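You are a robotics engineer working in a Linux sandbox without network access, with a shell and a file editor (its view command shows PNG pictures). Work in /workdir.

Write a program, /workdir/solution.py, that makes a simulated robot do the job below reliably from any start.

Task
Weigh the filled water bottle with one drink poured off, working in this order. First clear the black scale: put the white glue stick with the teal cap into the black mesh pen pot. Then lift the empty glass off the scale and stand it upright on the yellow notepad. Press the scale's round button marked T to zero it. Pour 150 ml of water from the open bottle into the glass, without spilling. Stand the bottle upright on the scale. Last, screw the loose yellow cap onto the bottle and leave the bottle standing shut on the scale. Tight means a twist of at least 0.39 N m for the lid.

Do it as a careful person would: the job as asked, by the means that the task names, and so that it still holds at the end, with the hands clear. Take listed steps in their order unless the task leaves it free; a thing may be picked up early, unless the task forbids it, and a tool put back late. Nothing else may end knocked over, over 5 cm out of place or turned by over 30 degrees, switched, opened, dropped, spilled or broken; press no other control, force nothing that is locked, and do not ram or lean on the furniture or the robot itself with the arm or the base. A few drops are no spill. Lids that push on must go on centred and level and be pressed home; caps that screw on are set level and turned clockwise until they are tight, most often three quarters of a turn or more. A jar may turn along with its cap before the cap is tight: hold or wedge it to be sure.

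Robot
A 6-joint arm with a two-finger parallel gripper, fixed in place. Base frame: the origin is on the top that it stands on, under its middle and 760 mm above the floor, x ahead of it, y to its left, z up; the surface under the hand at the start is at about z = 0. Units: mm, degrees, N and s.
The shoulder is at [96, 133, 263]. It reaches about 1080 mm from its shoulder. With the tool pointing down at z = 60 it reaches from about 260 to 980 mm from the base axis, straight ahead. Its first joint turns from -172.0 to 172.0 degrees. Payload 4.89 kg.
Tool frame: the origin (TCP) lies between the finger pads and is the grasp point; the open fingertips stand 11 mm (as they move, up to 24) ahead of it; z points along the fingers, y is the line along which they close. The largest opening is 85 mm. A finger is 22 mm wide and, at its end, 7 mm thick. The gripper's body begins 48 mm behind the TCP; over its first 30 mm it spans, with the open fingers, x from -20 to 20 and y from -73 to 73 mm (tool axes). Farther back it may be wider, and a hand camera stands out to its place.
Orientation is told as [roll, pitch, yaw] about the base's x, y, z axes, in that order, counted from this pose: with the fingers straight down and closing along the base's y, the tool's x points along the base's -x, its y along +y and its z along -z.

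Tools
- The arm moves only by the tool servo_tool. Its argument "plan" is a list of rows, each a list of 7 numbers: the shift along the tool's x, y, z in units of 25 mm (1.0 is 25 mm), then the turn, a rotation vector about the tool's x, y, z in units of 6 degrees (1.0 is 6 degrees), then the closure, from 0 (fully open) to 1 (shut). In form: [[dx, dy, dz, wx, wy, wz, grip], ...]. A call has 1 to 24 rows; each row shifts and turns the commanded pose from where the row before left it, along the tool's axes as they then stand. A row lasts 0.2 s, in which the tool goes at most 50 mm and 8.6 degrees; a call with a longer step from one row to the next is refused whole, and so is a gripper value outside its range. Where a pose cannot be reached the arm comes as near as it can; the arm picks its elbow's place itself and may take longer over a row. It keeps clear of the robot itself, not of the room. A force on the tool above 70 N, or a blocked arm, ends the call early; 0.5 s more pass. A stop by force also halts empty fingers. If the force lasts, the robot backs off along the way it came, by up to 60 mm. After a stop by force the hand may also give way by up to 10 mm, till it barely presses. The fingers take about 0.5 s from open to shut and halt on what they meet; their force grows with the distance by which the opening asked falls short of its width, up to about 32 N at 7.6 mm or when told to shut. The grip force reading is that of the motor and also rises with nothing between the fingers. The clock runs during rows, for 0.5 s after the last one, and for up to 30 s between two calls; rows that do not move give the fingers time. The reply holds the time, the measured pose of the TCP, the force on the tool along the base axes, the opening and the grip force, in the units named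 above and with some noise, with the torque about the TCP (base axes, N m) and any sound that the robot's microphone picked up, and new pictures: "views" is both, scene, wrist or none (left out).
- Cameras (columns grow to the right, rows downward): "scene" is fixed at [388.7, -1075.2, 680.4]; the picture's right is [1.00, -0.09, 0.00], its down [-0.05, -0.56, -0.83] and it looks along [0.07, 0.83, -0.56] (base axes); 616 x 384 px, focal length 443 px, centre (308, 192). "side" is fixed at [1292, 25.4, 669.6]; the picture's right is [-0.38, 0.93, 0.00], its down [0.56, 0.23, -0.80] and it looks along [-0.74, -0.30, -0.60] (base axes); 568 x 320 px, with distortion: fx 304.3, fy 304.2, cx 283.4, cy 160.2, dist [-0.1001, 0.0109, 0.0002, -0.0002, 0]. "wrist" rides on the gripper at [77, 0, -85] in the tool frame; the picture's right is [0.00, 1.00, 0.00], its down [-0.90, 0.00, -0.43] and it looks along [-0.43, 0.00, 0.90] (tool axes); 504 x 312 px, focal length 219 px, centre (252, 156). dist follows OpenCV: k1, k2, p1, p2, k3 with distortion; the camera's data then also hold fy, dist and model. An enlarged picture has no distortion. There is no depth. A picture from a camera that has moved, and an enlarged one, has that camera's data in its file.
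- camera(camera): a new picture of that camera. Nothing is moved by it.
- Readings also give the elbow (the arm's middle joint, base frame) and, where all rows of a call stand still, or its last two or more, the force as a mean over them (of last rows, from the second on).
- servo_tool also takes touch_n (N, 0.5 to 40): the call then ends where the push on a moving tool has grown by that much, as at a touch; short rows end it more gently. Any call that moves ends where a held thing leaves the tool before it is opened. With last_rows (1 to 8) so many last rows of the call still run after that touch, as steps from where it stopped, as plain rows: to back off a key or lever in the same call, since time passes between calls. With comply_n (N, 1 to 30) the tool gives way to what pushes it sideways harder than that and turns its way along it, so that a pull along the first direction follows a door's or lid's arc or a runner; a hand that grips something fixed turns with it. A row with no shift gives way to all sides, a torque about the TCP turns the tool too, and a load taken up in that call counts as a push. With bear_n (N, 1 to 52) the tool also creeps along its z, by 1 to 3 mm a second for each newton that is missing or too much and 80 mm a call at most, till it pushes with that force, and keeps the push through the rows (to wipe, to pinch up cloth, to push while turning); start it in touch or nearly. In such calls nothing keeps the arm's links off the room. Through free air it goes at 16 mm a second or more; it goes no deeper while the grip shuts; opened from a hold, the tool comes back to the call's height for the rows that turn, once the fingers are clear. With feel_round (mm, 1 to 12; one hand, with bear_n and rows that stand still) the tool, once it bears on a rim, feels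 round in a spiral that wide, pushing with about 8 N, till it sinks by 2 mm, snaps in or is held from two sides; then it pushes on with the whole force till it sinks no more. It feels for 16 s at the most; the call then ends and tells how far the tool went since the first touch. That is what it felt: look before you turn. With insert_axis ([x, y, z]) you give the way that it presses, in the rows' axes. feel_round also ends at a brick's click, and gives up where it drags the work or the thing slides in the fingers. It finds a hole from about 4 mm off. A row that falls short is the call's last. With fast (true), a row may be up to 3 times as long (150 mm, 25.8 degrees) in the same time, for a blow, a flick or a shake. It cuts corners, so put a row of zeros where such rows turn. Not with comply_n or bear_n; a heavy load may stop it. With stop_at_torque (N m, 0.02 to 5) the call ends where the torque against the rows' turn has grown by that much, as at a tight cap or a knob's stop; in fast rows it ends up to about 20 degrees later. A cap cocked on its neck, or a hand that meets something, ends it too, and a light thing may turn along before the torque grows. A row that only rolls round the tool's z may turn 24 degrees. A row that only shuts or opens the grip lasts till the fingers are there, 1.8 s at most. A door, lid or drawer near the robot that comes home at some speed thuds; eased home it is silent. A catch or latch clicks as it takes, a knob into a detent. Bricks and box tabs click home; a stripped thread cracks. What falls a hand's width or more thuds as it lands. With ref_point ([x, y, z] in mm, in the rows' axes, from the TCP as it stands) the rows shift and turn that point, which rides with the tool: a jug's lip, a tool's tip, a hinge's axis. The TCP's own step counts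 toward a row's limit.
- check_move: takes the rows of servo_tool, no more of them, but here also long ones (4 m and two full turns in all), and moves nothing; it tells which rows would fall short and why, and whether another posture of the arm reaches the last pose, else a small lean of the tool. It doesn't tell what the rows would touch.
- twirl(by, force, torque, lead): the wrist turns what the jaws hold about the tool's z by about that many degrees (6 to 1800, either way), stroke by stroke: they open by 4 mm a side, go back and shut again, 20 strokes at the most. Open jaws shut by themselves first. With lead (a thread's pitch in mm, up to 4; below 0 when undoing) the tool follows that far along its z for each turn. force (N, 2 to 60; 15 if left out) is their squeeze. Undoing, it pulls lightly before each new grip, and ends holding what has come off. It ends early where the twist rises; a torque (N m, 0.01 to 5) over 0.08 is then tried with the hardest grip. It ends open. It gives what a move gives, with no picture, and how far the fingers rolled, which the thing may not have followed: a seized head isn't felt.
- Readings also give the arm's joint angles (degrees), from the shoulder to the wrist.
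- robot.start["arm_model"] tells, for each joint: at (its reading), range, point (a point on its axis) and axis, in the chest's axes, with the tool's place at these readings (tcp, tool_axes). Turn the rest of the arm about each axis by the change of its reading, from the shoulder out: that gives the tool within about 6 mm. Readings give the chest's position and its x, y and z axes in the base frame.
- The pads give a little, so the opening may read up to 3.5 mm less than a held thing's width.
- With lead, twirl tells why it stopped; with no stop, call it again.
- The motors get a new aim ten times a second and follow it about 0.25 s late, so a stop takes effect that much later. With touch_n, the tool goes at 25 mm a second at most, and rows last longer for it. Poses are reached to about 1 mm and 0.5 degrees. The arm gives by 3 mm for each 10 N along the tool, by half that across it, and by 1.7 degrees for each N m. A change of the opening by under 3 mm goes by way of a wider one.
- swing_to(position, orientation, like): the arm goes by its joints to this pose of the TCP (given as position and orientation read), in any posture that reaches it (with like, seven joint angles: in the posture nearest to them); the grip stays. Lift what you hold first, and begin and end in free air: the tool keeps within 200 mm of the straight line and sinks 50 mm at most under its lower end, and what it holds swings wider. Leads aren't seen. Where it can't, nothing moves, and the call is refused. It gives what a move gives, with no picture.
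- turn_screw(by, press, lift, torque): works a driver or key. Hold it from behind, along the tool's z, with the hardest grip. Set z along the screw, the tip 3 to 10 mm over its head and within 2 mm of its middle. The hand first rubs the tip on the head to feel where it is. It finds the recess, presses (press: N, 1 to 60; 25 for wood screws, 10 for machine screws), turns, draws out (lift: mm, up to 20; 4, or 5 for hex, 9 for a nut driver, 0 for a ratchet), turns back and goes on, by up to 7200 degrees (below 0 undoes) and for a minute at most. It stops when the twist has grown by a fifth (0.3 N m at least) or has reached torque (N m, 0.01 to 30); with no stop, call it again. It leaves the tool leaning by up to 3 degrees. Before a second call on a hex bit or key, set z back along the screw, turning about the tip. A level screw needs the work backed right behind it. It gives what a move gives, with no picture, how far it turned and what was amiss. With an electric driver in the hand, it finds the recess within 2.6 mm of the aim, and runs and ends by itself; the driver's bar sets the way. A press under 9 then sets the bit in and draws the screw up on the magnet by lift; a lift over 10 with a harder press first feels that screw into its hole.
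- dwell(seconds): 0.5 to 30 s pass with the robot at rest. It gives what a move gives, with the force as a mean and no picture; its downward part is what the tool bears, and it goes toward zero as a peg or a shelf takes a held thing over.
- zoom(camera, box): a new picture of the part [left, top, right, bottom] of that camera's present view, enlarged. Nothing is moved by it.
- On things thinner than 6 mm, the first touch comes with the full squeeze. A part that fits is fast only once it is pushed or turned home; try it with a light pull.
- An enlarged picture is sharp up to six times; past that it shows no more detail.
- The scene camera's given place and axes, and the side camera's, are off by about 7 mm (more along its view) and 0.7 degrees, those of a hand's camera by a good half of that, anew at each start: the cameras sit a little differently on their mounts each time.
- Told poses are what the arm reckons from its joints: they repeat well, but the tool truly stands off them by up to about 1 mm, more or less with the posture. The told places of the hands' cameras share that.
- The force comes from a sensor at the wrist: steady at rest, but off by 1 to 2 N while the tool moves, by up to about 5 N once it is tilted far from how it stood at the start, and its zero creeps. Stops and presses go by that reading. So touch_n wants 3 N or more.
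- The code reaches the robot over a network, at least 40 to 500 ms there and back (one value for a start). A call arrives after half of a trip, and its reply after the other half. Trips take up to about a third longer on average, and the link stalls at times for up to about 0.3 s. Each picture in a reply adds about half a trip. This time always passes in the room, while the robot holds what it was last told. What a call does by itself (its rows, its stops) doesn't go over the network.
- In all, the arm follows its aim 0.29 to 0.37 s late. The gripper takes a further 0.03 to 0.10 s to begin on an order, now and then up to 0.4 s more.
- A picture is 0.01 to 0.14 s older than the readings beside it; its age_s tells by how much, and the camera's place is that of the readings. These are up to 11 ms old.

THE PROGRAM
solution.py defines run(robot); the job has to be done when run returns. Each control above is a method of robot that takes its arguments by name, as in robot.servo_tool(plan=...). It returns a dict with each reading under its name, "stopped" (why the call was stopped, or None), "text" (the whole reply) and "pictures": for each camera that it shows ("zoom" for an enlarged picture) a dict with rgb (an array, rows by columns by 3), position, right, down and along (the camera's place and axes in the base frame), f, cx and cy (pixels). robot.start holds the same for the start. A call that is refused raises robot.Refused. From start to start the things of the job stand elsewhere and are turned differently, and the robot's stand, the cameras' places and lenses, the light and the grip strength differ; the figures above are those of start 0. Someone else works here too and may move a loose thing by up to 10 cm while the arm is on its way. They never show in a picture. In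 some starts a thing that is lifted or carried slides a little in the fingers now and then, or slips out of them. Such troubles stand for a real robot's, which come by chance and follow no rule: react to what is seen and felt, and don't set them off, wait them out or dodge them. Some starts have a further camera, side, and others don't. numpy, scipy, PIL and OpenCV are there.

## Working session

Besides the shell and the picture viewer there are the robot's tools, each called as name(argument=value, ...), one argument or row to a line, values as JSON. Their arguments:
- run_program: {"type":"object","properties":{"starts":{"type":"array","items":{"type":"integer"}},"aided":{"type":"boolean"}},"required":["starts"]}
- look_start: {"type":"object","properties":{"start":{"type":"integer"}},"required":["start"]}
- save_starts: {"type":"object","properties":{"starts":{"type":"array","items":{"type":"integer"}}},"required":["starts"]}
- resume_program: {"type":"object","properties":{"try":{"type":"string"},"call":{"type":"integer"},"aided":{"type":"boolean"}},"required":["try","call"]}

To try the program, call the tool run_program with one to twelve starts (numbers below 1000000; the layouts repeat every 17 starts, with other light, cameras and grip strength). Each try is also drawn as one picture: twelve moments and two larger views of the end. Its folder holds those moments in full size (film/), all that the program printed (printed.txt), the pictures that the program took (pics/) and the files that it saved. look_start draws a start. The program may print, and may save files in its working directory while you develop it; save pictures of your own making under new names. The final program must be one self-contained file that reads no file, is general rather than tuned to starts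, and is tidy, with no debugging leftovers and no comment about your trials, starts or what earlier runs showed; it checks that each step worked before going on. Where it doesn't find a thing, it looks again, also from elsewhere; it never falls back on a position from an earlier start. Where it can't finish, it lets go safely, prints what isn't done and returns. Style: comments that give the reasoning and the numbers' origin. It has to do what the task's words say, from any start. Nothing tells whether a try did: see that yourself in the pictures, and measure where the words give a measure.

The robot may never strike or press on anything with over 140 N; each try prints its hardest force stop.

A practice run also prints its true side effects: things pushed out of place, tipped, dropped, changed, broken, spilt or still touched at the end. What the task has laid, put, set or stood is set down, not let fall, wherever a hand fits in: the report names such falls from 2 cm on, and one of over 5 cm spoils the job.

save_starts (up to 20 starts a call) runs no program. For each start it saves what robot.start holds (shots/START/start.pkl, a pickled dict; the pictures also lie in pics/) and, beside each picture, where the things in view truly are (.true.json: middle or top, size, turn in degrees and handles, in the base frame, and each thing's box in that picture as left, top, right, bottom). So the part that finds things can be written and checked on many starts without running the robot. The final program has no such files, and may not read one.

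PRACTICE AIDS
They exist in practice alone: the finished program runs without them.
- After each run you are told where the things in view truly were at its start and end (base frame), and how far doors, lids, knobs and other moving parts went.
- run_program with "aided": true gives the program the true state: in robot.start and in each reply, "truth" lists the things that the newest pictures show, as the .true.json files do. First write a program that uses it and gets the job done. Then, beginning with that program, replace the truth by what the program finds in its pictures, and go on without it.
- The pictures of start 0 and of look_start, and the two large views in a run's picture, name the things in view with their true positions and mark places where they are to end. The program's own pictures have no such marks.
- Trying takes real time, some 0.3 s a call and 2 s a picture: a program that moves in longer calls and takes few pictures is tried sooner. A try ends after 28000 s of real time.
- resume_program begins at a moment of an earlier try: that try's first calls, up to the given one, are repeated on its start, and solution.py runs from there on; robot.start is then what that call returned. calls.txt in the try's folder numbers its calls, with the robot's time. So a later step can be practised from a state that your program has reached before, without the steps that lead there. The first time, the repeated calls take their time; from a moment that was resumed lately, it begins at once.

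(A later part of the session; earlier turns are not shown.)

```bash
cd /workdir/dev; cat src/40_views.py src/42_shapes.py src/44_stereo.py
```

```text
# --------------------------------------------------------------------------
# Pictures. All come from the wrist camera, which can be brought close to things.
# --------------------------------------------------------------------------

def log_colours(rgb):
    """Lightness, yellowness and greenness as logarithms, so that shade shifts only the first.

    Greenness is counted from the line between wood and grey, along which glare moves a colour.
    """
    red, green, blue = np.log(rgb + 8).transpose(2, 0, 1)
    yellow = (red + green) / 2 - blue
    return np.dstack([(red + green + blue) / 3, yellow, green - red + 0.36 * yellow])


# Colours as boxes (lowest, highest) of log_colours, counted from the desk's wood, which takes out
# the light's strength and cast. Plain grey then lies at a yellowness of -0.7.
COLOURS = {"black": ((-9, -9, -9), (-0.5, -0.35, 0.15)),
           "dark": ((-9, -9, -9), (-0.55, 9, 9)),
           "teal": ((-9, -9, 0.25), (9, -0.75, 9)),
           "pale yellow": ((-0.15, -0.5, 0.06), (9, -0.05, 0.26)),
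           "yellow": ((-9, 0.0, 0.08), (9, 9, 9))}
COLOUR_SOFTNESS = np.array([0.3, 0.2, 0.06])
FAINT_EDGE = 0.025  # an edge's strength that the cameras' grain and the wood's figure also reach


def blurred(image, pixels):
    return cv2.GaussianBlur(image, (0, 0), pixels)


def sample(image, places):
    """The image's values at an array (rows, columns, 2) of pixel places; zero outside it."""
    return cv2.remap(image, places.astype(np.float32), None, cv2.INTER_LINEAR)


def finger_parts(opening):
    """Corners (tool axes) of the blocks that enclose each finger's pad and the links behind it."""
    tip, half = fingertip(opening), opening / 2
    pad = list(itertools.product((-12, 12), (half - 1, half + 13), (tip + 1, tip - 38)))
    links = [(x, y, z) for x in (-20, 20) for y, z in
             ((half - 3, tip - 40), (half + 18, tip - 36), (half / 2 + 56, tip - 60), (0, -62))]
    return [np.multiply(part, (1, side, 1)) for part in (pad, links) for side in (-1, 1)]


class View:
    """A picture with the pose of the tool that took it, prepared for matching shapes."""

    def __init__(self, picture, tool):
        self.rgb, self.tool = picture["rgb"], tool
        self.f, self.middle = picture["f"], np.array([picture["cx"], picture["cy"]]) - 0.5
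        self.colours = log_colours(blurred(np.float32(self.rgb), 0.7))
        self.free = np.ones(self.rgb.shape[:2], np.float32)  # 0 where hand or load hide the room
        self.position = self.axes = self.wood = None
        self.maps = {}

    def mount(self, pose):
        """Place the camera, given its pose in the tool frame."""
        self.position, self.axes = self.tool[0] + self.tool[1] @ pose[0], self.tool[1] @ pose[1]

    def hide(self, parts):
        """Blank what lies behind blocks that ride on the tool, each given by its corners."""
        for part in parts:
            corners = self.project(self.tool[0] + part @ self.tool[1].T).astype(np.int32)
            cv2.fillConvexPoly(self.free, cv2.convexHull(corners), 0.0)

    def project(self, points):
        """Pixel places of points; those behind the camera land far outside the picture."""
        local = (points - self.position) @ self.axes
        depth = local[..., 2:]
        places = self.middle + self.f * local[..., :2] / np.maximum(depth, 5)
        return np.where(depth > 5, places, -9000)

    def edges(self, blur):
        """Per pixel the edge's direction as a doubled angle, of length near 1 where it is clear.

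        Doubling makes dark-to-light edges, light-to-dark edges and thin lines all count alike.
        The strength levels off, so that a faint rim weighs nearly as much as a bright glint.
        """
        if blur not in self.maps:
            smooth = blurred(self.colours * np.float32([1, 0.8, 1.2]), 0.6 * blur)
            down, right = np.gradient(smooth * blur, axis=(0, 1))
            cos, sin, energy = [blurred(part.sum(axis=2), 0.7 * blur) for part in (
                right ** 2 - down ** 2, 2 * right * down, right ** 2 + down ** 2)]
            scale = self.free / (0.5 * energy + blurred(energy, 2.5 * blur) + FAINT_EDGE ** 2)
            self.maps[blur] = np.dstack([cos * scale, sin * scale, self.free])
        return self.maps[blur]

    def likeness(self, colour):
        """Per pixel, from 0 to 1, how well it fits one of COLOURS."""
        if colour not in self.maps:
            low, high = COLOURS[colour]
            inside = np.minimum(self.colours - self.wood - low, high - (self.colours - self.wood))
            fits = np.clip(0.5 + inside / COLOUR_SOFTNESS, 0, 1).min(axis=2)
            self.maps[colour] = np.dstack([fits * self.free, self.free]).astype(np.float32)
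        return self.maps[colour]


# --------------------------------------------------------------------------
# Finding things by laying their known shapes over the pictures
# --------------------------------------------------------------------------

# A mark is a point on a thing, in polar form about its upright axis:
# (height, radius, angle, swing, flare, its edge's direction outward, round and up, weight).
# On a round thing angles count from the camera's side, and `swing` adds that share of the angle
# at which the outline lies. This angle depends on `flare`, the wall's widening per mm of height.

def ring(height, radius, weight=1.0, count=20):
    return [(height, radius, 2 * math.pi * i / count, 0, 0, 0, 1, 0, weight / count)
            for i in range(count)]


def near_arc(height, radius, weight=1.0, count=10):
    return [(height, radius, 0, swing, 0, 0, 1, 0, weight / count)
            for swing in np.linspace(-0.9, 0.9, count)]


def walls(low, high, weight=1.0, count=6):
    """Both outlines between two (height, radius) levels."""
    flare = (high[1] - low[1]) / (high[0] - low[0])
    return [(height, radius, 0, swing, flare, flare, 0, 1, weight / 2 / count)
            for height, radius in np.linspace(low, high, count) for swing in (-1, 1)]


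def line(start, end, weight=1.0, count=8):
    dx, dy, dz = np.subtract(end, start) / math.dist(start, end)
    return [(z, math.hypot(x, y), a, 0, 0, dx * math.cos(a) + dy * math.sin(a),
             dy * math.cos(a) - dx * math.sin(a), dz, weight / count)
            for x, y, z in np.linspace(start, end, count) for a in [math.atan2(y, x)]]


def frame(middle, size, height, corner, weight=1.0, count=8):
    """The sides of a level rectangle, less `corner` mm at each end."""
    (x, y), (a, b), marks = middle, np.divide(size, 2), []
    for s in (-1, 1):
        marks += line((x - a + corner, y + s * b, height), (x + a - corner, y + s * b, height),
                      weight / 4, count)
        marks += line((x + s * a, y - b + corner, height), (x + s * a, y + b - corner, height),
                      weight / 4, count)
    return marks


def spots(points, weight=1.0):
    """Marks for a colour; with a negative weight, the colour should be absent there."""
    return [(z, math.hypot(x, y), math.atan2(y, x), 0, 0, 0, 0, 0, weight / len(points))
            for x, y, z in points]


def circle(height, radius, angles=range(0, 360, 45)):
    return [radius * heading(angle) + height * UP for angle in angles]


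def grid(xs, ys, height):
    return [(x, y, height) for x in xs for y in ys]


class Shape:
    """The edges and coloured spots by which a thing is known.

    `grain` is the size in mm of the finest detail that matters: pictures are blurred to it.
    `enough` is the least fit that is believed, about two thirds of a clear sighting's.
    `focus` is the (height, half width) to be enlarged. A shape that is not round has `turns`,
    the bearings worth trying.
    """

    def __init__(self, edges, colours=None, grain=1.0, enough=0.0, focus=None, turns=None):
        self.edges = np.array(edges, float)
        self.colours = {name: np.array(marks, float) for name, marks in (colours or {}).items()}
        self.grain, self.enough, self.focus, self.turns = grain, enough, focus, turns

    def place(self, marks, view, feet, axes):
        """Points and directions of the marks for an array of poses, and their weights."""
        height, radius, angle, swing, flare, outward, around, up, weight = marks.T
        angle, weight = np.tile(angle, (len(feet), 1)), np.tile(weight, (len(feet), 1))
        if self.turns is None:
            x, y, z = np.einsum("ni,nij->jn", view.position - feet, axes)[:, :, None]
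            share = (radius + flare * (z - height)) / (np.hypot(x, y) + 1e-6)
            outline = np.arccos(np.clip(share, -1, 1))
            angle += np.arctan2(y, x) + swing * outline
            weight *= np.where(swing == 0, 1, np.minimum(outline, 1))  # from above no wall shows
        cos, sin, into_base = np.cos(angle), np.sin(angle), axes.transpose(0, 2, 1)
        points = np.dstack([radius * cos, radius * sin, height + 0 * cos])
        ways = np.dstack([outward * cos - around * sin, outward * sin + around * cos, up + 0 * cos])
        return feet[:, None] + points @ into_base, ways @ into_base, weight

    def edge_fit(self, views, feet, axes, grain):
        """For each pose, near 1 if the pictures have edges all along the shape's, 0 by chance."""
        total, seen = 0, 0.25 * self.edges[:, -1].sum()  # little in view is little evidence
        for view in views:
            points, ways, weight = self.place(self.edges, view, feet, axes)
            places = view.project(points)
            du, dv = np.moveaxis(view.project(points + 0.1 * ways) - places, -1, 0)
            pixels = grain * view.f / np.linalg.norm(np.nan_to_num(points[0, 0]) - view.position)
            found = sample(view.edges(min(max(round(pixels), 1), 5)), places)
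            along = found[..., 0] * (dv ** 2 - du ** 2) - found[..., 1] * 2 * du * dv
            total += (weight * along / (du ** 2 + dv ** 2 + 1e-12)).sum(axis=1)
            seen += (weight * found[..., 2]).sum(axis=1)
        return total / seen

    def colour_fit(self, views, feet, axes):
        """For each pose, up to 1 if the colours are where they belong and nowhere else."""
        total, seen = np.zeros(len(feet)), 0.25
        for view, (colour, marks) in itertools.product(views, self.colours.items()):
            points, _, weight = self.place(marks, view, feet, axes)
            found = sample(view.likeness(colour), view.project(points))
            total += (weight * found[..., 0]).sum(axis=1)
            seen += (np.maximum(weight, 0) * found[..., 1]).sum(axis=1)
        return total / seen

    def best_pose(self, views, poses, ranges, steps):
        """The point of a lattice over `ranges` whose poses(points) fits best, and the belief in it.

        Colours sift the lattice first, since they are cheap and change slowly. The few best
        places are then climbed, with the pictures blurred less and less. A belief of 1 will do.
        """
        def fit(points, grain):
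            feet, axes = poses(points)
            return np.nan_to_num(self.edge_fit(views, feet, axes, grain)
                                 + 0.5 * self.colour_fit(views, feet, axes))

        def in_parts(function, points):
            return np.concatenate([function(points[i:i + 4000])
                                   for i in range(0, len(points), 4000)])

        steps, peaks = np.array(steps, float), []
        points = np.stack(np.meshgrid(*[np.arange(low, high + 1e-3, step or 1) for (low, high), step
                                        in zip(ranges, steps)]), axis=-1).reshape(-1, len(steps))
        if self.colours and len(points) > 2000:
            sifted = in_parts(lambda p: self.colour_fit(views, *poses(p)), points)
            points = points[np.argsort(-sifted)[:2000]]
        fits = in_parts(lambda p: fit(p, steps[0] / 1.5), points)
        for _ in range(4):
            start = points[np.argmax(fits)]
            fits[(np.abs(points - start) <= 3 * steps).all(axis=1)] = -9
            near, _ = climb(lambda p: fit(p, 2 * self.grain), start, steps / 2, 2)
            peaks.append(climb(lambda p: fit(p, self.grain), near, steps / 4, 5))
        point, best = max(peaks, key=lambda peak: peak[1])
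        return point, best / self.enough


def climb(fit, start, steps, rounds):
    """Maximise fit(array of points) over a shrinking lattice round the best point so far."""
    lattice = np.array(list(itertools.product(*[(0, -s, s) if s else (0,) for s in steps])))
    for size in np.repeat(0.6 ** np.arange(rounds), 2):
        points = start + size * lattice
        fits = fit(points)
        start = points[np.argmax(fits)]
    return start, fits.max()


# Here an upright cap shows its lit top, and an upturned one the shade of its inner wall.
CAP_FAR_SIDE = circle(CAP_HEIGHT, 8, range(140, 221, 20))

SHAPES = {
    "scale": Shape(
        frame((0, 0), SCALE_SIZE, SCALE_HEIGHT, 20)
        + frame(DISPLAY, DISPLAY_SIZE, SCALE_HEIGHT, 3, 0.5, 4),
        {"black": spots(grid((-70, 70), (-45, 20, 80), SCALE_HEIGHT))
         + spots(grid((-100, 100), (-70, 70), 0) + grid((-50, 50), (-125, 125), 0), -1)
         + spots(grid((-25, 25), (-94, -78), SCALE_HEIGHT), -0.3)},
        grain=2.0, enough=0.8, focus=(SCALE_HEIGHT, 150), turns=360),
    "pad": Shape(
        frame((0, 0), PAD_SIZE, PAD_HEIGHT, 4),
        {"pale yellow": spots(grid((-43, 43), (-54, 0, 54), PAD_HEIGHT))
         + spots(grid((-63, 63), (-40, 40), 0) + grid((-30, 30), (-75, 75), 0), -1)},
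        grain=1.6, enough=0.65, focus=(PAD_HEIGHT, 100), turns=180),
    "pot": Shape(
        ring(POT_HEIGHT - 2, POT_RADIUS, 1, 24) + ring(POT_FLOOR, POT_RADIUS, 0.6)
        + walls((10, POT_RADIUS), (90, POT_RADIUS), 0.4),
        {"black": spots(circle(POT_FLOOR, 27))},
        grain=1.6, enough=0.65, focus=(55, 80)),
    "bottle": Shape(
        near_arc(COLLAR_HEIGHT - 1.9, COLLAR_RADIUS, 0.5) + near_arc(COLLAR_HEIGHT + 1.9, 15.2, 0.5)
        + ring(BOTTLE_HEIGHT - 0.5, 12.2, 0.5) + walls((12, 31.7), (128, 31.7), 0.8, 8)
        + walls((146, 27.5), (182, 14.6), 0.5),
        {"yellow": spots(circle(COLLAR_HEIGHT, COLLAR_RADIUS, range(-80, 81, 20)))
         + spots([(0, 0, BOTTLE_HEIGHT), (22, 0, 160), (12, 20, 190), (12, -20, 190)], -1)},
        grain=0.8, enough=0.38, focus=(COLLAR_HEIGHT, 45)),
    "glass": Shape(
        ring(GLASS_HEIGHT, 38.5, 1, 32) + near_arc(2, 35.7, 0.3) + walls((6, 36), (80, 39.3), 0.5),
        grain=1.2, enough=0.33, focus=(60, 75)),
    "stick": Shape(
        ring(94.5, STICK_RADIUS, 0.6, 12) + near_arc(STICK_HEIGHT - STICK_CAP, STICK_RADIUS, 0.3, 6)
        + near_arc(0.5, STICK_RADIUS, 0.3, 6) + walls((5, STICK_RADIUS), (90, STICK_RADIUS)),
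        {"teal": spots(grid([11], (-4, 4), 66) + grid([11], (-4, 4), 88) + grid([6], (-4, 4), 95))
         + spots(circle(STICK_HEIGHT, 22, (-100, 100)) + [(12, 0, 15)], -1)},
        grain=0.8, enough=0.62, focus=(55, 65)),
    "cap": Shape(
        ring(11, 15.2) + near_arc(0, CAP_RADIUS, 0.5) + ring(12.5, 10.3, 0.4, 12),
        {"yellow": spots(circle(CAP_HEIGHT, 12) + grid([15], (-5, 5), 6))
         + spots(circle(5, 26), -1), "dark": spots(CAP_FAR_SIDE, -0.6)},
        grain=0.5, enough=0.5, focus=(8, 35)),
}

# The other tilts in which a thing may come to rest after a fall. On its edge, the cap looks
# nearly the same from either side. Upside down it shows its open end and its pale liner.
FALLEN = {
    "stick": {90: SHAPES["stick"]},
    "glass": {90: Shape(SHAPES["glass"].edges, grain=1.2, enough=0.42)},
    "cap": {90: Shape(near_arc(0.5, CAP_RADIUS) + near_arc(12, 15.6)
                      + walls((2, CAP_RADIUS), (11, CAP_RADIUS), 0.7, 3),
                      {"yellow": spots(circle(4, 16, range(-60, 61, 30))
                                       + circle(9, 16, range(-60, 61, 30)))
                       + spots(circle(6.5, 24, (-90, 90)) + [(16, 0, -14), (16, 0, 27)], -1)},
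                      grain=0.5, enough=0.8),
            180: Shape(ring(12.5, 15.4) + ring(12.5, 13.8) + near_arc(1.5, 15, 0.4)
                       + ring(2, 9.9, 0.7, 12),
                       {"yellow": spots(circle(CAP_HEIGHT, 15) + grid([15], (-5, 5), 6))
                        + spots(circle(5, 26), -1) + spots(grid((-5, -1), (-4, 4), 2), -0.5),
                        "dark": spots(CAP_FAR_SIDE, 0.6)},
                       grain=0.5, enough=0.5)},
}

WATER = Shape(ring(0, 35.3, 1, 32), grain=0.6, enough=0.33)  # its surface in the glass

# The pads of the open fingers, in tool axes: both long edges and both ends of the light side
# that faces the camera, and the tip and far edge of the gripping face.
FINGERS = Shape([mark for s in (-1, 1) for mark in
                 line((11, 49.4 * s, 6), (11, 49.7 * s, -24))
                 + line((11, 44.1 * s, 6), (11, 44.2 * s, -24))
                 + line((11, 44.8 * s, -25.8), (11, 48.3 * s, -25.8), 0.7)
                 + line((10.4, 43.5 * s, 9.7), (10.4, 48.5 * s, 9.7), 0.4)
                 + line((6, 42.4 * s, 10.5), (-6, 42.4 * s, 10.5), 0.7)
                 + line((-11, 43.1 * s, 5), (-11, 43.0 * s, -22))],
                grain=0.5, enough=0.45, turns=0)


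# --------------------------------------------------------------------------
# Obstacles, by stereo from pictures taken side by side
# --------------------------------------------------------------------------

def surface_points(view, others):
    """Points on whatever `view` shows, found by sweeping a plane from 170 mm to infinity.

    A pixel counts where all the other views agree with it at one depth and at no other.
    """
    def lens(v):
        return np.array([[v.f, 0, v.middle[0]], [0, v.f, v.middle[1]], [0, 0, 1]])

    def mean(image):
        return blurred(image, 2.2)

    baseline = max(np.linalg.norm(other.position - view.position) for other in others)
    nearness = np.arange(1 / 170, -1e-4, -0.7 / (view.f * baseline))  # 1 / depth, 0.7 px apart
    rays, own = np.linalg.inv(lens(view)), blurred(view.colours[..., 0], 0.6)
    own_mean = mean(own)
    own_spread = mean(own * own) - own_mean ** 2 + 0.008 ** 2  # the last term is the grain's
    match = np.full((len(nearness), *own.shape), 100, np.uint8)  # in per cent
    for other in others:
        image = np.dstack([blurred(other.colours[..., 0], 0.6), other.free])
        spin, shift = other.axes.T @ view.axes, other.axes.T @ (view.position - other.position)
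        for layer, near in zip(match, nearness):
            grey, free = cv2.split(cv2.warpPerspective(
                image, lens(other) @ (spin + np.outer(shift, near * UP)) @ rays, own.shape[::-1],
                flags=cv2.INTER_LINEAR | cv2.WARP_INVERSE_MAP))
            grey_mean = mean(grey)
            alike = (2 * (mean(grey * own) - grey_mean * own_mean)
                     / (own_spread + mean(grey * grey) - grey_mean ** 2))
            np.minimum(layer, np.uint8(100 * np.clip(alike, 0, 1) * (mean(free) > 0.98)), out=layer)
    best, top = match.argmax(axis=0), match.max(axis=0)
    for offset in range(-5, 6):
        np.put_along_axis(match, np.clip(best + offset, 0, len(match) - 1)[None], 0, axis=0)
    down, across = np.gradient(own)
    sure = ((top >= 60) & (top - match.max(axis=0) > 15) & (mean(view.free) > 0.98)
            & (mean(across ** 2) > 0.2 * mean(down ** 2))  # an edge along the baseline has no depth
            & (nearness[best] > 1 / 1100))                 # farther than the arm reaches
    layers = np.where(sure, best, -99).astype(np.int16)
    cv2.filterSpeckles(layers, -99, 40, 1)  # chance matches come in specks; real edges are long
    rows, columns = np.nonzero(layers >= 0)
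    local = np.c_[columns, rows, np.ones(len(rows))] @ rays.T / nearness[best[rows, columns], None]
    return view.position + local @ view.axes.T


def clutter_points(rows, room):
    """Points on what stands on the desk besides the job's things, from rows of views."""
    clouds = []
    for left, middle, right in [row[i:i + 3] for row in rows for i in range(len(row) - 2)]:
        points = surface_points(middle, (left, right))
        # The scale's gloss and what stands on it throw false points all round it.
        by_scale = np.linalg.norm(points - room.on_scale((0, 0), 30), axis=1) < 165
        points = points[(points[:, 2] > 35) & ~by_scale & (room.gaps(points, 0, ()) > 35)]
        cells, counts = np.unique(np.round(points / 10), axis=0, return_counts=True)
        clouds.append(10 * cells[counts >= 2])
    # Other false points do not come back in a second sweep.
    kept = np.vstack([cloud[cKDTree(np.vstack(clouds[:i] + clouds[i + 1:])).query(cloud)[0] < 25]
                      for i, cloud in enumerate(clouds)])
    # Tall things were seen from afar and in part only, so they are made 20 mm wider.
    tall = kept[kept[:, 2] > 150]
    return np.vstack([kept] + [tall + 20 * heading(angle) for angle in range(0, 360, 60)])
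```

```bash
cd /workdir/dev; cat src/46_eye.py src/50_porter.py
```

```text
# --------------------------------------------------------------------------
# Looking
# --------------------------------------------------------------------------

class Lost(Trouble):
    """A thing is not to be seen where it was, nor near there."""


Sighting = namedtuple("Sighting", "foot turn tilt belief")


def row_of_views(first, last, count, azimuth, lean=0):
    """Tool poses side by side, given by the camera's (x, y), with the hand above all things."""
    axes = tool_axes(azimuth, lean)
    return [(at_height(place, 510) - axes @ [77, 0, -85], axes)
            for place in np.linspace(first, last, count)]


# The desk's free strip lies to the robot's right. It is seen from both sides, since a tall thing
# hides a small one. Two more rows look outward, for tall things such as a lamp.
OUTWARD_ROWS = [row_of_views((525, -164), (565, -276), 3, 20, 50),
                row_of_views((602, -351), (700, -420), 3, 55, 50)]
DESK_ROWS = [row_of_views((740, -420), (290, -420), 7, 90),
             row_of_views((390, -200), (720, -170), 4, -90)]
OTHER_ROWS = [row_of_views((670, -150), (600, -430), 3, 0),
              row_of_views((160, -500), (440, -120), 4, -20)]
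DESK = ((50, 1150), (-560, 200))  # the part of it that the arm could reach, as x and y ranges
LANDMARKS = ("scale", "pad", "pot")  # large and plain enough to be found with a tilted camera
NUDGE = 115.0  # things may be moved by up to 100 mm while the arm is on its way


class Eye:
    """Takes pictures and keeps the room up to date from them."""

    def __init__(self, arm, room):
        self.arm, self.room, self.wood = arm, room, None
        told, (position, axes) = arm.reading["pictures"]["wrist"], arm.pose
        camera = np.transpose([told["right"], told["down"], told["along"]])
        self.mount = (axes.T @ (told["position"] - position),
                      Rotation.from_matrix(axes.T @ camera).as_matrix())

    # ---- pictures ----

    def shoot(self, box=None):
        if box is None:
            self.arm.call("camera", camera="wrist")
        else:
            self.arm.call("zoom", camera="wrist", box=box)
        return View(self.arm.reading["pictures"]["wrist" if box is None else "zoom"], self.arm.pose)

    def prepared(self, view, load=()):
        view.wood = self.wood
        view.mount(self.mount)
        view.hide(finger_parts(self.arm.width))
        if len(load):
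            view.hide([np.vstack([ball[:3] + 0.8 * ball[3] * CUBE for ball in load])])
        return view

    def enlarged(self, view, point, half, load=()):
        """Views for a close look: the given one, and if it gains anything an enlargement."""
        size = np.array(view.free.shape[::-1])
        reach = size / size[1] * max(half * view.f / np.linalg.norm(point - view.position), 30)
        if reach[1] > 0.4 * size[1]:
            return [view]
        middle = np.clip(view.project(point), reach + 1, size - reach - 1)
        return [view, self.prepared(self.shoot([*map(float, middle - reach),
                                                *map(float, middle + reach)]), load)]

    # ---- the camera's true seat ----

    def calibrate(self, views):
        """Find the wood's colour, and the camera's place from where it sees the open fingers.

        The told place is off by several mm, but the glass leaves the fingers 3 mm a side.
        In the mean of several views the fingers stay sharp and the room melts away.
        """
        colours = np.vstack([view.colours[:150:2, ::2].reshape(-1, 3) for view in views])
        self.wood = np.median(colours[colours[:, 1] > np.percentile(colours[:, 1], 90) - 0.2], 0)
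        mean = View({"rgb": np.mean([view.rgb for view in views], axis=0), "f": views[0].f,
                     "cx": views[0].middle[0] + 0.5, "cy": views[0].middle[1] + 0.5},
                    (np.zeros(3), np.eye(3)))
        mean.mount(self.mount)

        def poses(points):  # a shift in the camera's axes, and a roll about its line of sight
            roll = np.outer(points[:, 3], mean.axes[:, 2])
            return points[:, :3] @ mean.axes.T, Rotation.from_rotvec(roll, degrees=True).as_matrix()

        point, belief = FINGERS.best_pose([mean], poses, ((-14, 14), (-14, 14), (-20, 20), (0, 0)),
                                          (1.5, 1.5, 2, 0.8))
        if belief >= 1:
            (shift,), (spin,) = poses(point[None])
            self.mount = spin.T @ (self.mount[0] - shift), spin.T @ self.mount[1]

    def level(self, one_side, other_side):
        """Take out the camera's tilt, which shifts things opposite ways in opposite views."""
        for _ in range(3):
            pairs = [[self.find(name, views, self.room.feet[name], 9)
                      for views in (one_side, other_side)]
                     for name in LANDMARKS if name in self.room.feet]
            misses = [a.foot - b.foot for a, b in pairs if min(a.belief, b.belief) > 0.8]
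            if not misses:
                return
            view = one_side[0]
            right, down, _ = view.axes.T @ np.median(misses, axis=0) / 2 / view.tool[0][2]
            # Turning about the TCP leaves the fingers where they were seen.
            spin = Rotation.from_rotvec(self.mount[1] @ [down, -right, 0]).as_matrix()
            self.mount = spin @ self.mount[0], spin @ self.mount[1]
            for view in one_side + other_side:
                view.mount(self.mount)

    # ---- finding things ----

    def find_tilted(self, name, tilt, views, ranges):
        """The best Sighting of a thing with a given tilt, within x and y ranges."""
        def poses(points):
            feet = np.c_[points[:, :2], self.room.ground(name, points[:, :2], tilt)]
            axes = Rotation.from_euler("z", points[:, 2], degrees=True).as_matrix()
            if tilt == 90:
                radius, length = SIZES[name]
                axes = axes @ turn([0, 1, 0], 90)
                feet += radius * UP - length / 2 * axes[:, :, 2]
            return feet, axes

        shape = FALLEN[name][tilt] if tilt else SHAPES[name]
        if tilt == 90 or shape.turns:
            # From close by a thing's ends may look alike, so a known bearing is only refined.
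            known = self.room.turns.get(name)
            bearings = (0, shape.turns or 360) if known is None else (known - 70, known + 70)
            steps = (5, 5, 15) if tilt else (6 * shape.grain, 6 * shape.grain, 10)
        else:
            bearings, steps = (0, 0), (3, 3, 0)
        point, belief = shape.best_pose(views, poses, (*ranges, bearings), steps)
        foot = at_height(point, self.room.ground(name, point[None, :2], tilt)[0])
        return Sighting(foot, point[2] if steps[2] else None, tilt, belief)

    def find(self, name, views, around=None, reach=NUDGE):
        """The best Sighting of a thing near a place, or anywhere on the desk."""
        ranges = DESK if around is None else [(c - reach, c + reach) for c in around[:2]]
        tilts = [0, *FALLEN.get(name, ())] if name in self.room.upset else [0]
        return max((self.find_tilted(name, tilt, views, ranges) for tilt in tilts),
                   key=lambda seen: seen.belief)

    def note(self, name, seen):
        room = self.room
        room.feet[name], room.turns[name], room.tilts[name] = seen.foot, seen.turn, seen.tilt

    def find_all(self, views, names):
        """Look for each thing where it is expected, then everywhere; returns those not found."""
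        missing = []
        for name in names:
            expected = self.room.feet.get(name)
            if expected is None and name in ("stick", "glass"):
                expected = self.room.feet.get("scale")
            seen = self.find(name, views, expected, 150)
            if seen.belief < 1 and expected is not None:
                seen = self.find(name, views)
            if seen.belief < 1:
                missing.append(name)
            else:
                self.note(name, seen)
        return missing

    def check(self, name, load=()):
        """Look closely at one thing from where the hand is, and note it; returns the views."""
        wide, before = self.prepared(self.shoot(), load), self.room.feet[name]
        height, half = SHAPES[name].focus
        # A faint thing may lose to a look-alike in the wide picture, so its old place is tried too.
        for reach in (NUDGE, 9):
            guess = self.find(name, [wide], before, reach)
            middle = guess.foot + (middle_height(name, guess.tilt) if guess.tilt else height) * UP
            views = self.enlarged(wide, middle, half, load)
            seen = self.find(name, views, guess.foot, 6)
            if seen.belief >= 1:
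                self.note(name, seen)
                return views
        raise Lost(f"the {name} is not where it was")

    def stick_in_pot(self, views):
        """Whether most views show teal at one point inside the pot, however the stick leans."""
        inside = [point for height in range(15, 90, 10) for radius in (0, 12, 20, 27)
                  for point in circle(height, radius, range(0, 360, 20))]
        teal, seen = sum(sample(view.likeness("teal"), view.project(self.room.feet["pot"] + [inside]))
                         for view in views)[0].T
        return np.sort(teal / (seen + 0.25))[-3] > 0.4

    def water_in_glass(self, load):
        """Millilitres in the glass, from the height of the water's edge; 0 if none shows."""
        views, foot = self.check("glass", load), self.room.feet["glass"]
        (level,), belief = WATER.best_pose(
            views, lambda points: (foot + points * UP, np.tile(np.eye(3), (len(points), 1, 1))),
            [(GLASS_FLOOR + 12, GLASS_HEIGHT - 20)], [1.0])
        return (level - GLASS_FLOOR) * GLASS_BORE if belief >= 1 else 0.0

    def bottle_in_hand(self, hold):
        """The hold as it is now: the bottle may have slid down or swung between the pads.

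        Its yellow collar is right before the camera, so the band's width tells its distance.
        Glare may wash out one end, so the wider half counts; the fingers keep it centred.
        """
        view = self.prepared(self.shoot())
        tcp, axes = view.tool
        yellow = cv2.erode(np.uint8(view.likeness("yellow")[..., 0] > 0.5), np.ones((5, 1)))
        yellow = cv2.morphologyEx(yellow, cv2.MORPH_CLOSE, np.ones((1, 41)))  # bridges glints
        left, top, width, height, _ = cv2.connectedComponentsWithStats(yellow)[2][1:].T
        # The band's lower edge, from the mouth; its grazed ends do not look yellow.
        edge = np.array(circle(COLLAR_HEIGHT - 2 - BOTTLE_HEIGHT, 14.9, range(0, 360, 10)))
        depths = np.arange(50, 105, 0.5)
        best = (6.0, hold)  # pixels by which the band's end and lower edge may miss
        for lean in hold.lean + np.arange(-20, 20, 0.5):
            places = view.project(tcp + (edge + depths[:, None, None] * UP)
                                  @ tool_axes(0, lean, True) @ axes.T)
            first, (last, lowest) = places[..., :1].min(axis=1), places.max(axis=1).T[..., None]
            misses = np.hypot(np.maximum(first - left + 0.5, left + width - 0.5 - last),
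                              top + height + 1.5 - lowest)
            misses = np.where(width > 0.6 * (last - first), misses, 99).min(axis=1, initial=99)
            if misses.min() < best[0]:
                best = misses.min(), hold._replace(depth=depths[misses.argmin()], lean=lean)
        return best[1]


# --------------------------------------------------------------------------
# Getting about, taking things up and setting them down
# --------------------------------------------------------------------------

# Joint sets between which the wrist is flipped: high over the desk, with the hand level.
TURN_OVER = {False: np.array([-60.0, -5, 100, 0, 25, 0]),
             True: np.array([-60.0, -5, 100, 0, -25, 0])}
# How far before the grasp the last look is taken: the fingertips are then just clear of the thing.
LAST_LOOK = {"stick": 40.0, "glass": 35.0, "bottle": 55.0, "cap": 35.0}


def short_of_end(path, margin):
    """A path that ends in a straight line, without its last `margin` mm."""
    far = np.linalg.norm(path[0] - path[0][-1], axis=1)
    last = int(np.argmax(far <= margin))
    end = path[0][-1] + (path[0][last - 1] - path[0][-1]) * margin / far[last - 1]
    return chain((path[0][:last], path[1][:last]), ([end], [path[1][-1]]))


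class Porter:
    """Moves the hand through the room, looking before each stop and feeling for each touch."""

    def __init__(self, robot):
        self.arm, self.room = Arm(robot), Room()
        self.eye = Eye(self.arm, self.room)
        self.wanted = list(SHAPES)      # the things that the job has to keep track of
        self.errand = self.hold = None  # what is being carried, and how
        self.visits = []                # the planned stops that are still to come
        self.origin = None              # the visit at which the load was taken up

    @property
    def load(self):
        return self.errand.load(self.hold) if self.arm.holding else ()

    # ---- getting about ----

    def drive(self, path, **options):
        """Go straight to the start of a path and along it."""
        stopped = self.arm.follow(chain(straight(self.arm.pose, pose_of(path, 0)), path), **options)
        if stopped:
            raise Trouble(f"the arm was stopped: {stopped}")

    def travel(self, pose, flipped=False):
        """Go to a pose by a clear route, with or without a load."""
        arm = self.arm
        if flipped != arm.flipped:
            here, there = (arm_frames(TURN_OVER[f]) for f in (arm.flipped, flipped))
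            self.travel((here["tcp"][0], here["axes"][0]), arm.flipped)
            arm.swing((there["tcp"][0], there["axes"][0]), TURN_OVER[flipped])
        hand = (flipped, arm.width, self.load, (self.errand.name,) if arm.holding else ())
        gap, path = best_route(self.room, arm.pose, pose, *hand)
        # From a place that is already tight, any route will do that gets no tighter.
        if path is None or gap < min(0, self.room.clearance(arm.pose, *hand)[0] - 2):
            raise Trouble("there is no clear route for the arm")
        self.drive(path, speed=150 if arm.holding else 220, spin=25 if arm.holding else 38)

    def feel_down(self, pose, beyond=8.0, touch=3.5):
        """Go down to `pose` until something is touched; returns how far above it that was.

        The arm stops a third of a second late, so the last 8 mm are taken slowly.
        """
        arm = self.arm
        for height, speed in ((8, 20), (-beyond, 8)):
            if arm.move(shifted(pose, height * UP), speed=speed, touch_n=touch):
                return arm.pose[0][2] - pose[0][2]
        return -math.inf

    # ---- looking round ----

    def views_along(self, row):
        views = []
        for pose in row:
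            self.travel(pose)
            views.append(self.eye.shoot())
        return views

    def look_round(self):
        """Find all wanted things afresh. The first time also learns the camera and the clutter."""
        eye, room = self.eye, self.room
        self.arm.set_opening(OPEN)
        fresh = room.clutter is None
        rows = [self.views_along(row)
                for row in DESK_ROWS[:1] + (OUTWARD_ROWS if fresh else []) + DESK_ROWS[1:]]
        if eye.wood is None:
            eye.calibrate(rows[0])
        rows = [[eye.prepared(view) for view in row] for row in rows]
        if fresh:
            eye.find_all(rows[0] + rows[-1], LANDMARKS)
            eye.level(rows[0], rows[-1])
        elif "stick" in self.wanted and eye.stick_in_pot(rows[0] + rows[-1]):
            self.wanted.remove("stick")
        missing = eye.find_all(rows[0] + rows[-1], self.wanted)
        for view in rows[0] + rows[-1]:
            view.maps.clear()  # they take much memory
        if missing:
            views = [eye.prepared(view) for row in OTHER_ROWS for view in self.views_along(row)]
            missing = eye.find_all(views, missing)
        if missing:
            raise Lost(f"not to be found: {', '.join(missing)}")
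        if fresh:
            places = np.linspace(at_height(room.feet["cap"], 0), room.feet["scale"], 8)[:4]
            room.spares = places[~room.within("pad", np.add(PAD_SIZE, 70), places[:, :2])]
            room.clutter = cKDTree(clutter_points(
                [[eye.prepared(view) for view in row] for row in rows], room))

    def moved(self, name):
        """Look at a thing from here and note its place; returns how far that changed."""
        room = self.room
        foot, tilt = room.feet[name], room.tilts[name]
        # The glass in the hand hides little, the other loads all that lies behind them.
        self.eye.check(name, self.load if self.arm.holding and self.errand.name != "glass" else ())
        return apart(foot, room.feet[name]) if room.tilts[name] == tilt else math.inf

    # ---- errands ----

    def aimed(self, index, key):
        """The visit known by `key` of the errand's stage, aimed at where its target was seen."""
        ways = self.errand.stages[index].ways(self.room, self.hold, np.ravel(key)[0])
        return next(visit for visit in ways if visit.key == key)

    def plan(self, name, index):
        """Plan the rest of the errand in hand, or a whole one that suits how the thing rests."""
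        arm, room = self.arm, self.room
        if arm.holding:
            plans = [plan_errand(room, self.errand, [self.hold], index, arm.pose)]
        else:
            plans = (plan_errand(room, errand, errand.holds)
                     for errand in ERRANDS[name][room.tilts[name] != 0])
        plan = next(filter(None, plans), None)
        if plan is None:
            raise Trouble(f"there is no clear way to handle the {name}")
        self.errand, self.hold, self.visits = plan

    def arrive(self, name, index, look=True):
        """Go to where a stage begins and look at its target; returns the visit to be made."""
        for _ in range(4):
            if index == 0 or not self.visits:
                self.plan(name, index)
            stage = self.errand.stages[index]
            if index == 0:
                self.arm.set_opening(stage.opening)
            self.travel(pose_of(self.visits[0].inward, 0), self.hold.flipped)
            if not look or self.moved(stage.target) < 12:
                return self.aimed(index, self.visits.pop(0).key)
            self.visits = []  # it has been moved, so another side may now be the clear one
        raise Lost(f"the {stage.target} does not stay where it is seen")

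    def grasp(self, name):
        arm, visit = self.arm, self.arrive(name, 0)
        self.drive(short_of_end(visit.inward, LAST_LOOK[name]), speed=100)
        if self.moved(name) > 8:
            raise Lost(f"the {name} was moved while the hand came near")
        visit = self.aimed(0, visit.key)
        grasp = pose_of(visit.inward, -1)
        arm.move(pose_of(short_of_end(visit.inward, LAST_LOOK[name] - 3), -1), speed=25)
        if arm.move(grasp, speed=25, touch_n=5):
            if math.dist(arm.pose[0], grasp[0]) > 14:
                raise Trouble(f"the fingers met something on their way to the {name}")
            arm.move(backed_off(arm.pose, 4), speed=25)  # it lies on something, a little higher
            visit = visit._replace(outward=shifted(visit.outward, arm.pose[0] - grasp[0]))
        if abs(arm.set_opening(0) - self.errand.width) > 5:
            raise Trouble(f"the fingers did not close on the {name}")
        if name in ("stick", "cap"):  # about 14 N; the full squeeze would fling them if they slid
            arm.set_opening(arm.width - 2.5)
        arm.holding, self.origin = True, visit
        self.room.upset.discard(name)
        self.drive(visit.outward, speed=50, spin=25)

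    def take(self, name):
        """Take a thing so that it can go to its place. A fallen one may need several grasps."""
        room = self.room
        for _ in range(5):
            self.grasp(name)
            if self.visits[0].rest is None:
                return
            visit = self.arrive(name, 1, look=False)
            self.set_down(visit)
            room.upset.add(name)
            room.feet[name], room.turns[name], room.tilts[name] = visit.rest
        raise Trouble(f"the {name} does not come upright")

    def let_go(self, opening):
        self.arm.holding = False
        self.arm.set_opening(opening)

    def set_down(self, visit, slack=22.0):
        """Lower the load until it rests, let go and leave. It may hang `slack` mm lower by now."""
        name, stage = self.errand.name, self.errand.stages[-1]
        above = short_of_end(visit.inward, slack + 8)
        self.drive(above, speed=80, spin=25)
        height = self.feel_down(pose_of(visit.inward, -1))
        if not -8 < height < slack:
            self.drive(straight(self.arm.pose, pose_of(above, -1)))
            raise Trouble(f"the {name} did not come to rest on the {stage.target}")
        self.let_go(stage.opening)
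        self.drive(shifted(visit.outward, max(height, 0) * UP), speed=60)

    def free_hand(self):
        """After trouble: put any load back where it came from, open the fingers and back off."""
        arm, room = self.arm, self.room
        if self.errand is None:
            return
        name = self.errand.name
        if arm.holding:
            with contextlib.suppress(Dropped):
                back = backwards(self.origin.outward)
                self.travel(pose_of(back, 0), arm.flipped)
                self.drive(short_of_end(back, 25), speed=50, spin=25)
                self.feel_down(pose_of(back, -1), beyond=25)
        if name in FALLEN and name in self.wanted:  # it is now somewhere under the hand
            room.upset.add(name)
            room.feet[name], room.turns[name] = at_height(arm.pose[0], 0), None
        self.let_go(self.errand.stages[0].opening)
        path = straight(arm.pose, backed_off(arm.pose, 90))
        gaps = room.clearance(path, arm.flipped, arm.width, (), (name,))
        if gaps.min() > min(0, gaps[0] - 2):
            arm.follow(path, speed=60)
        self.errand = None
```

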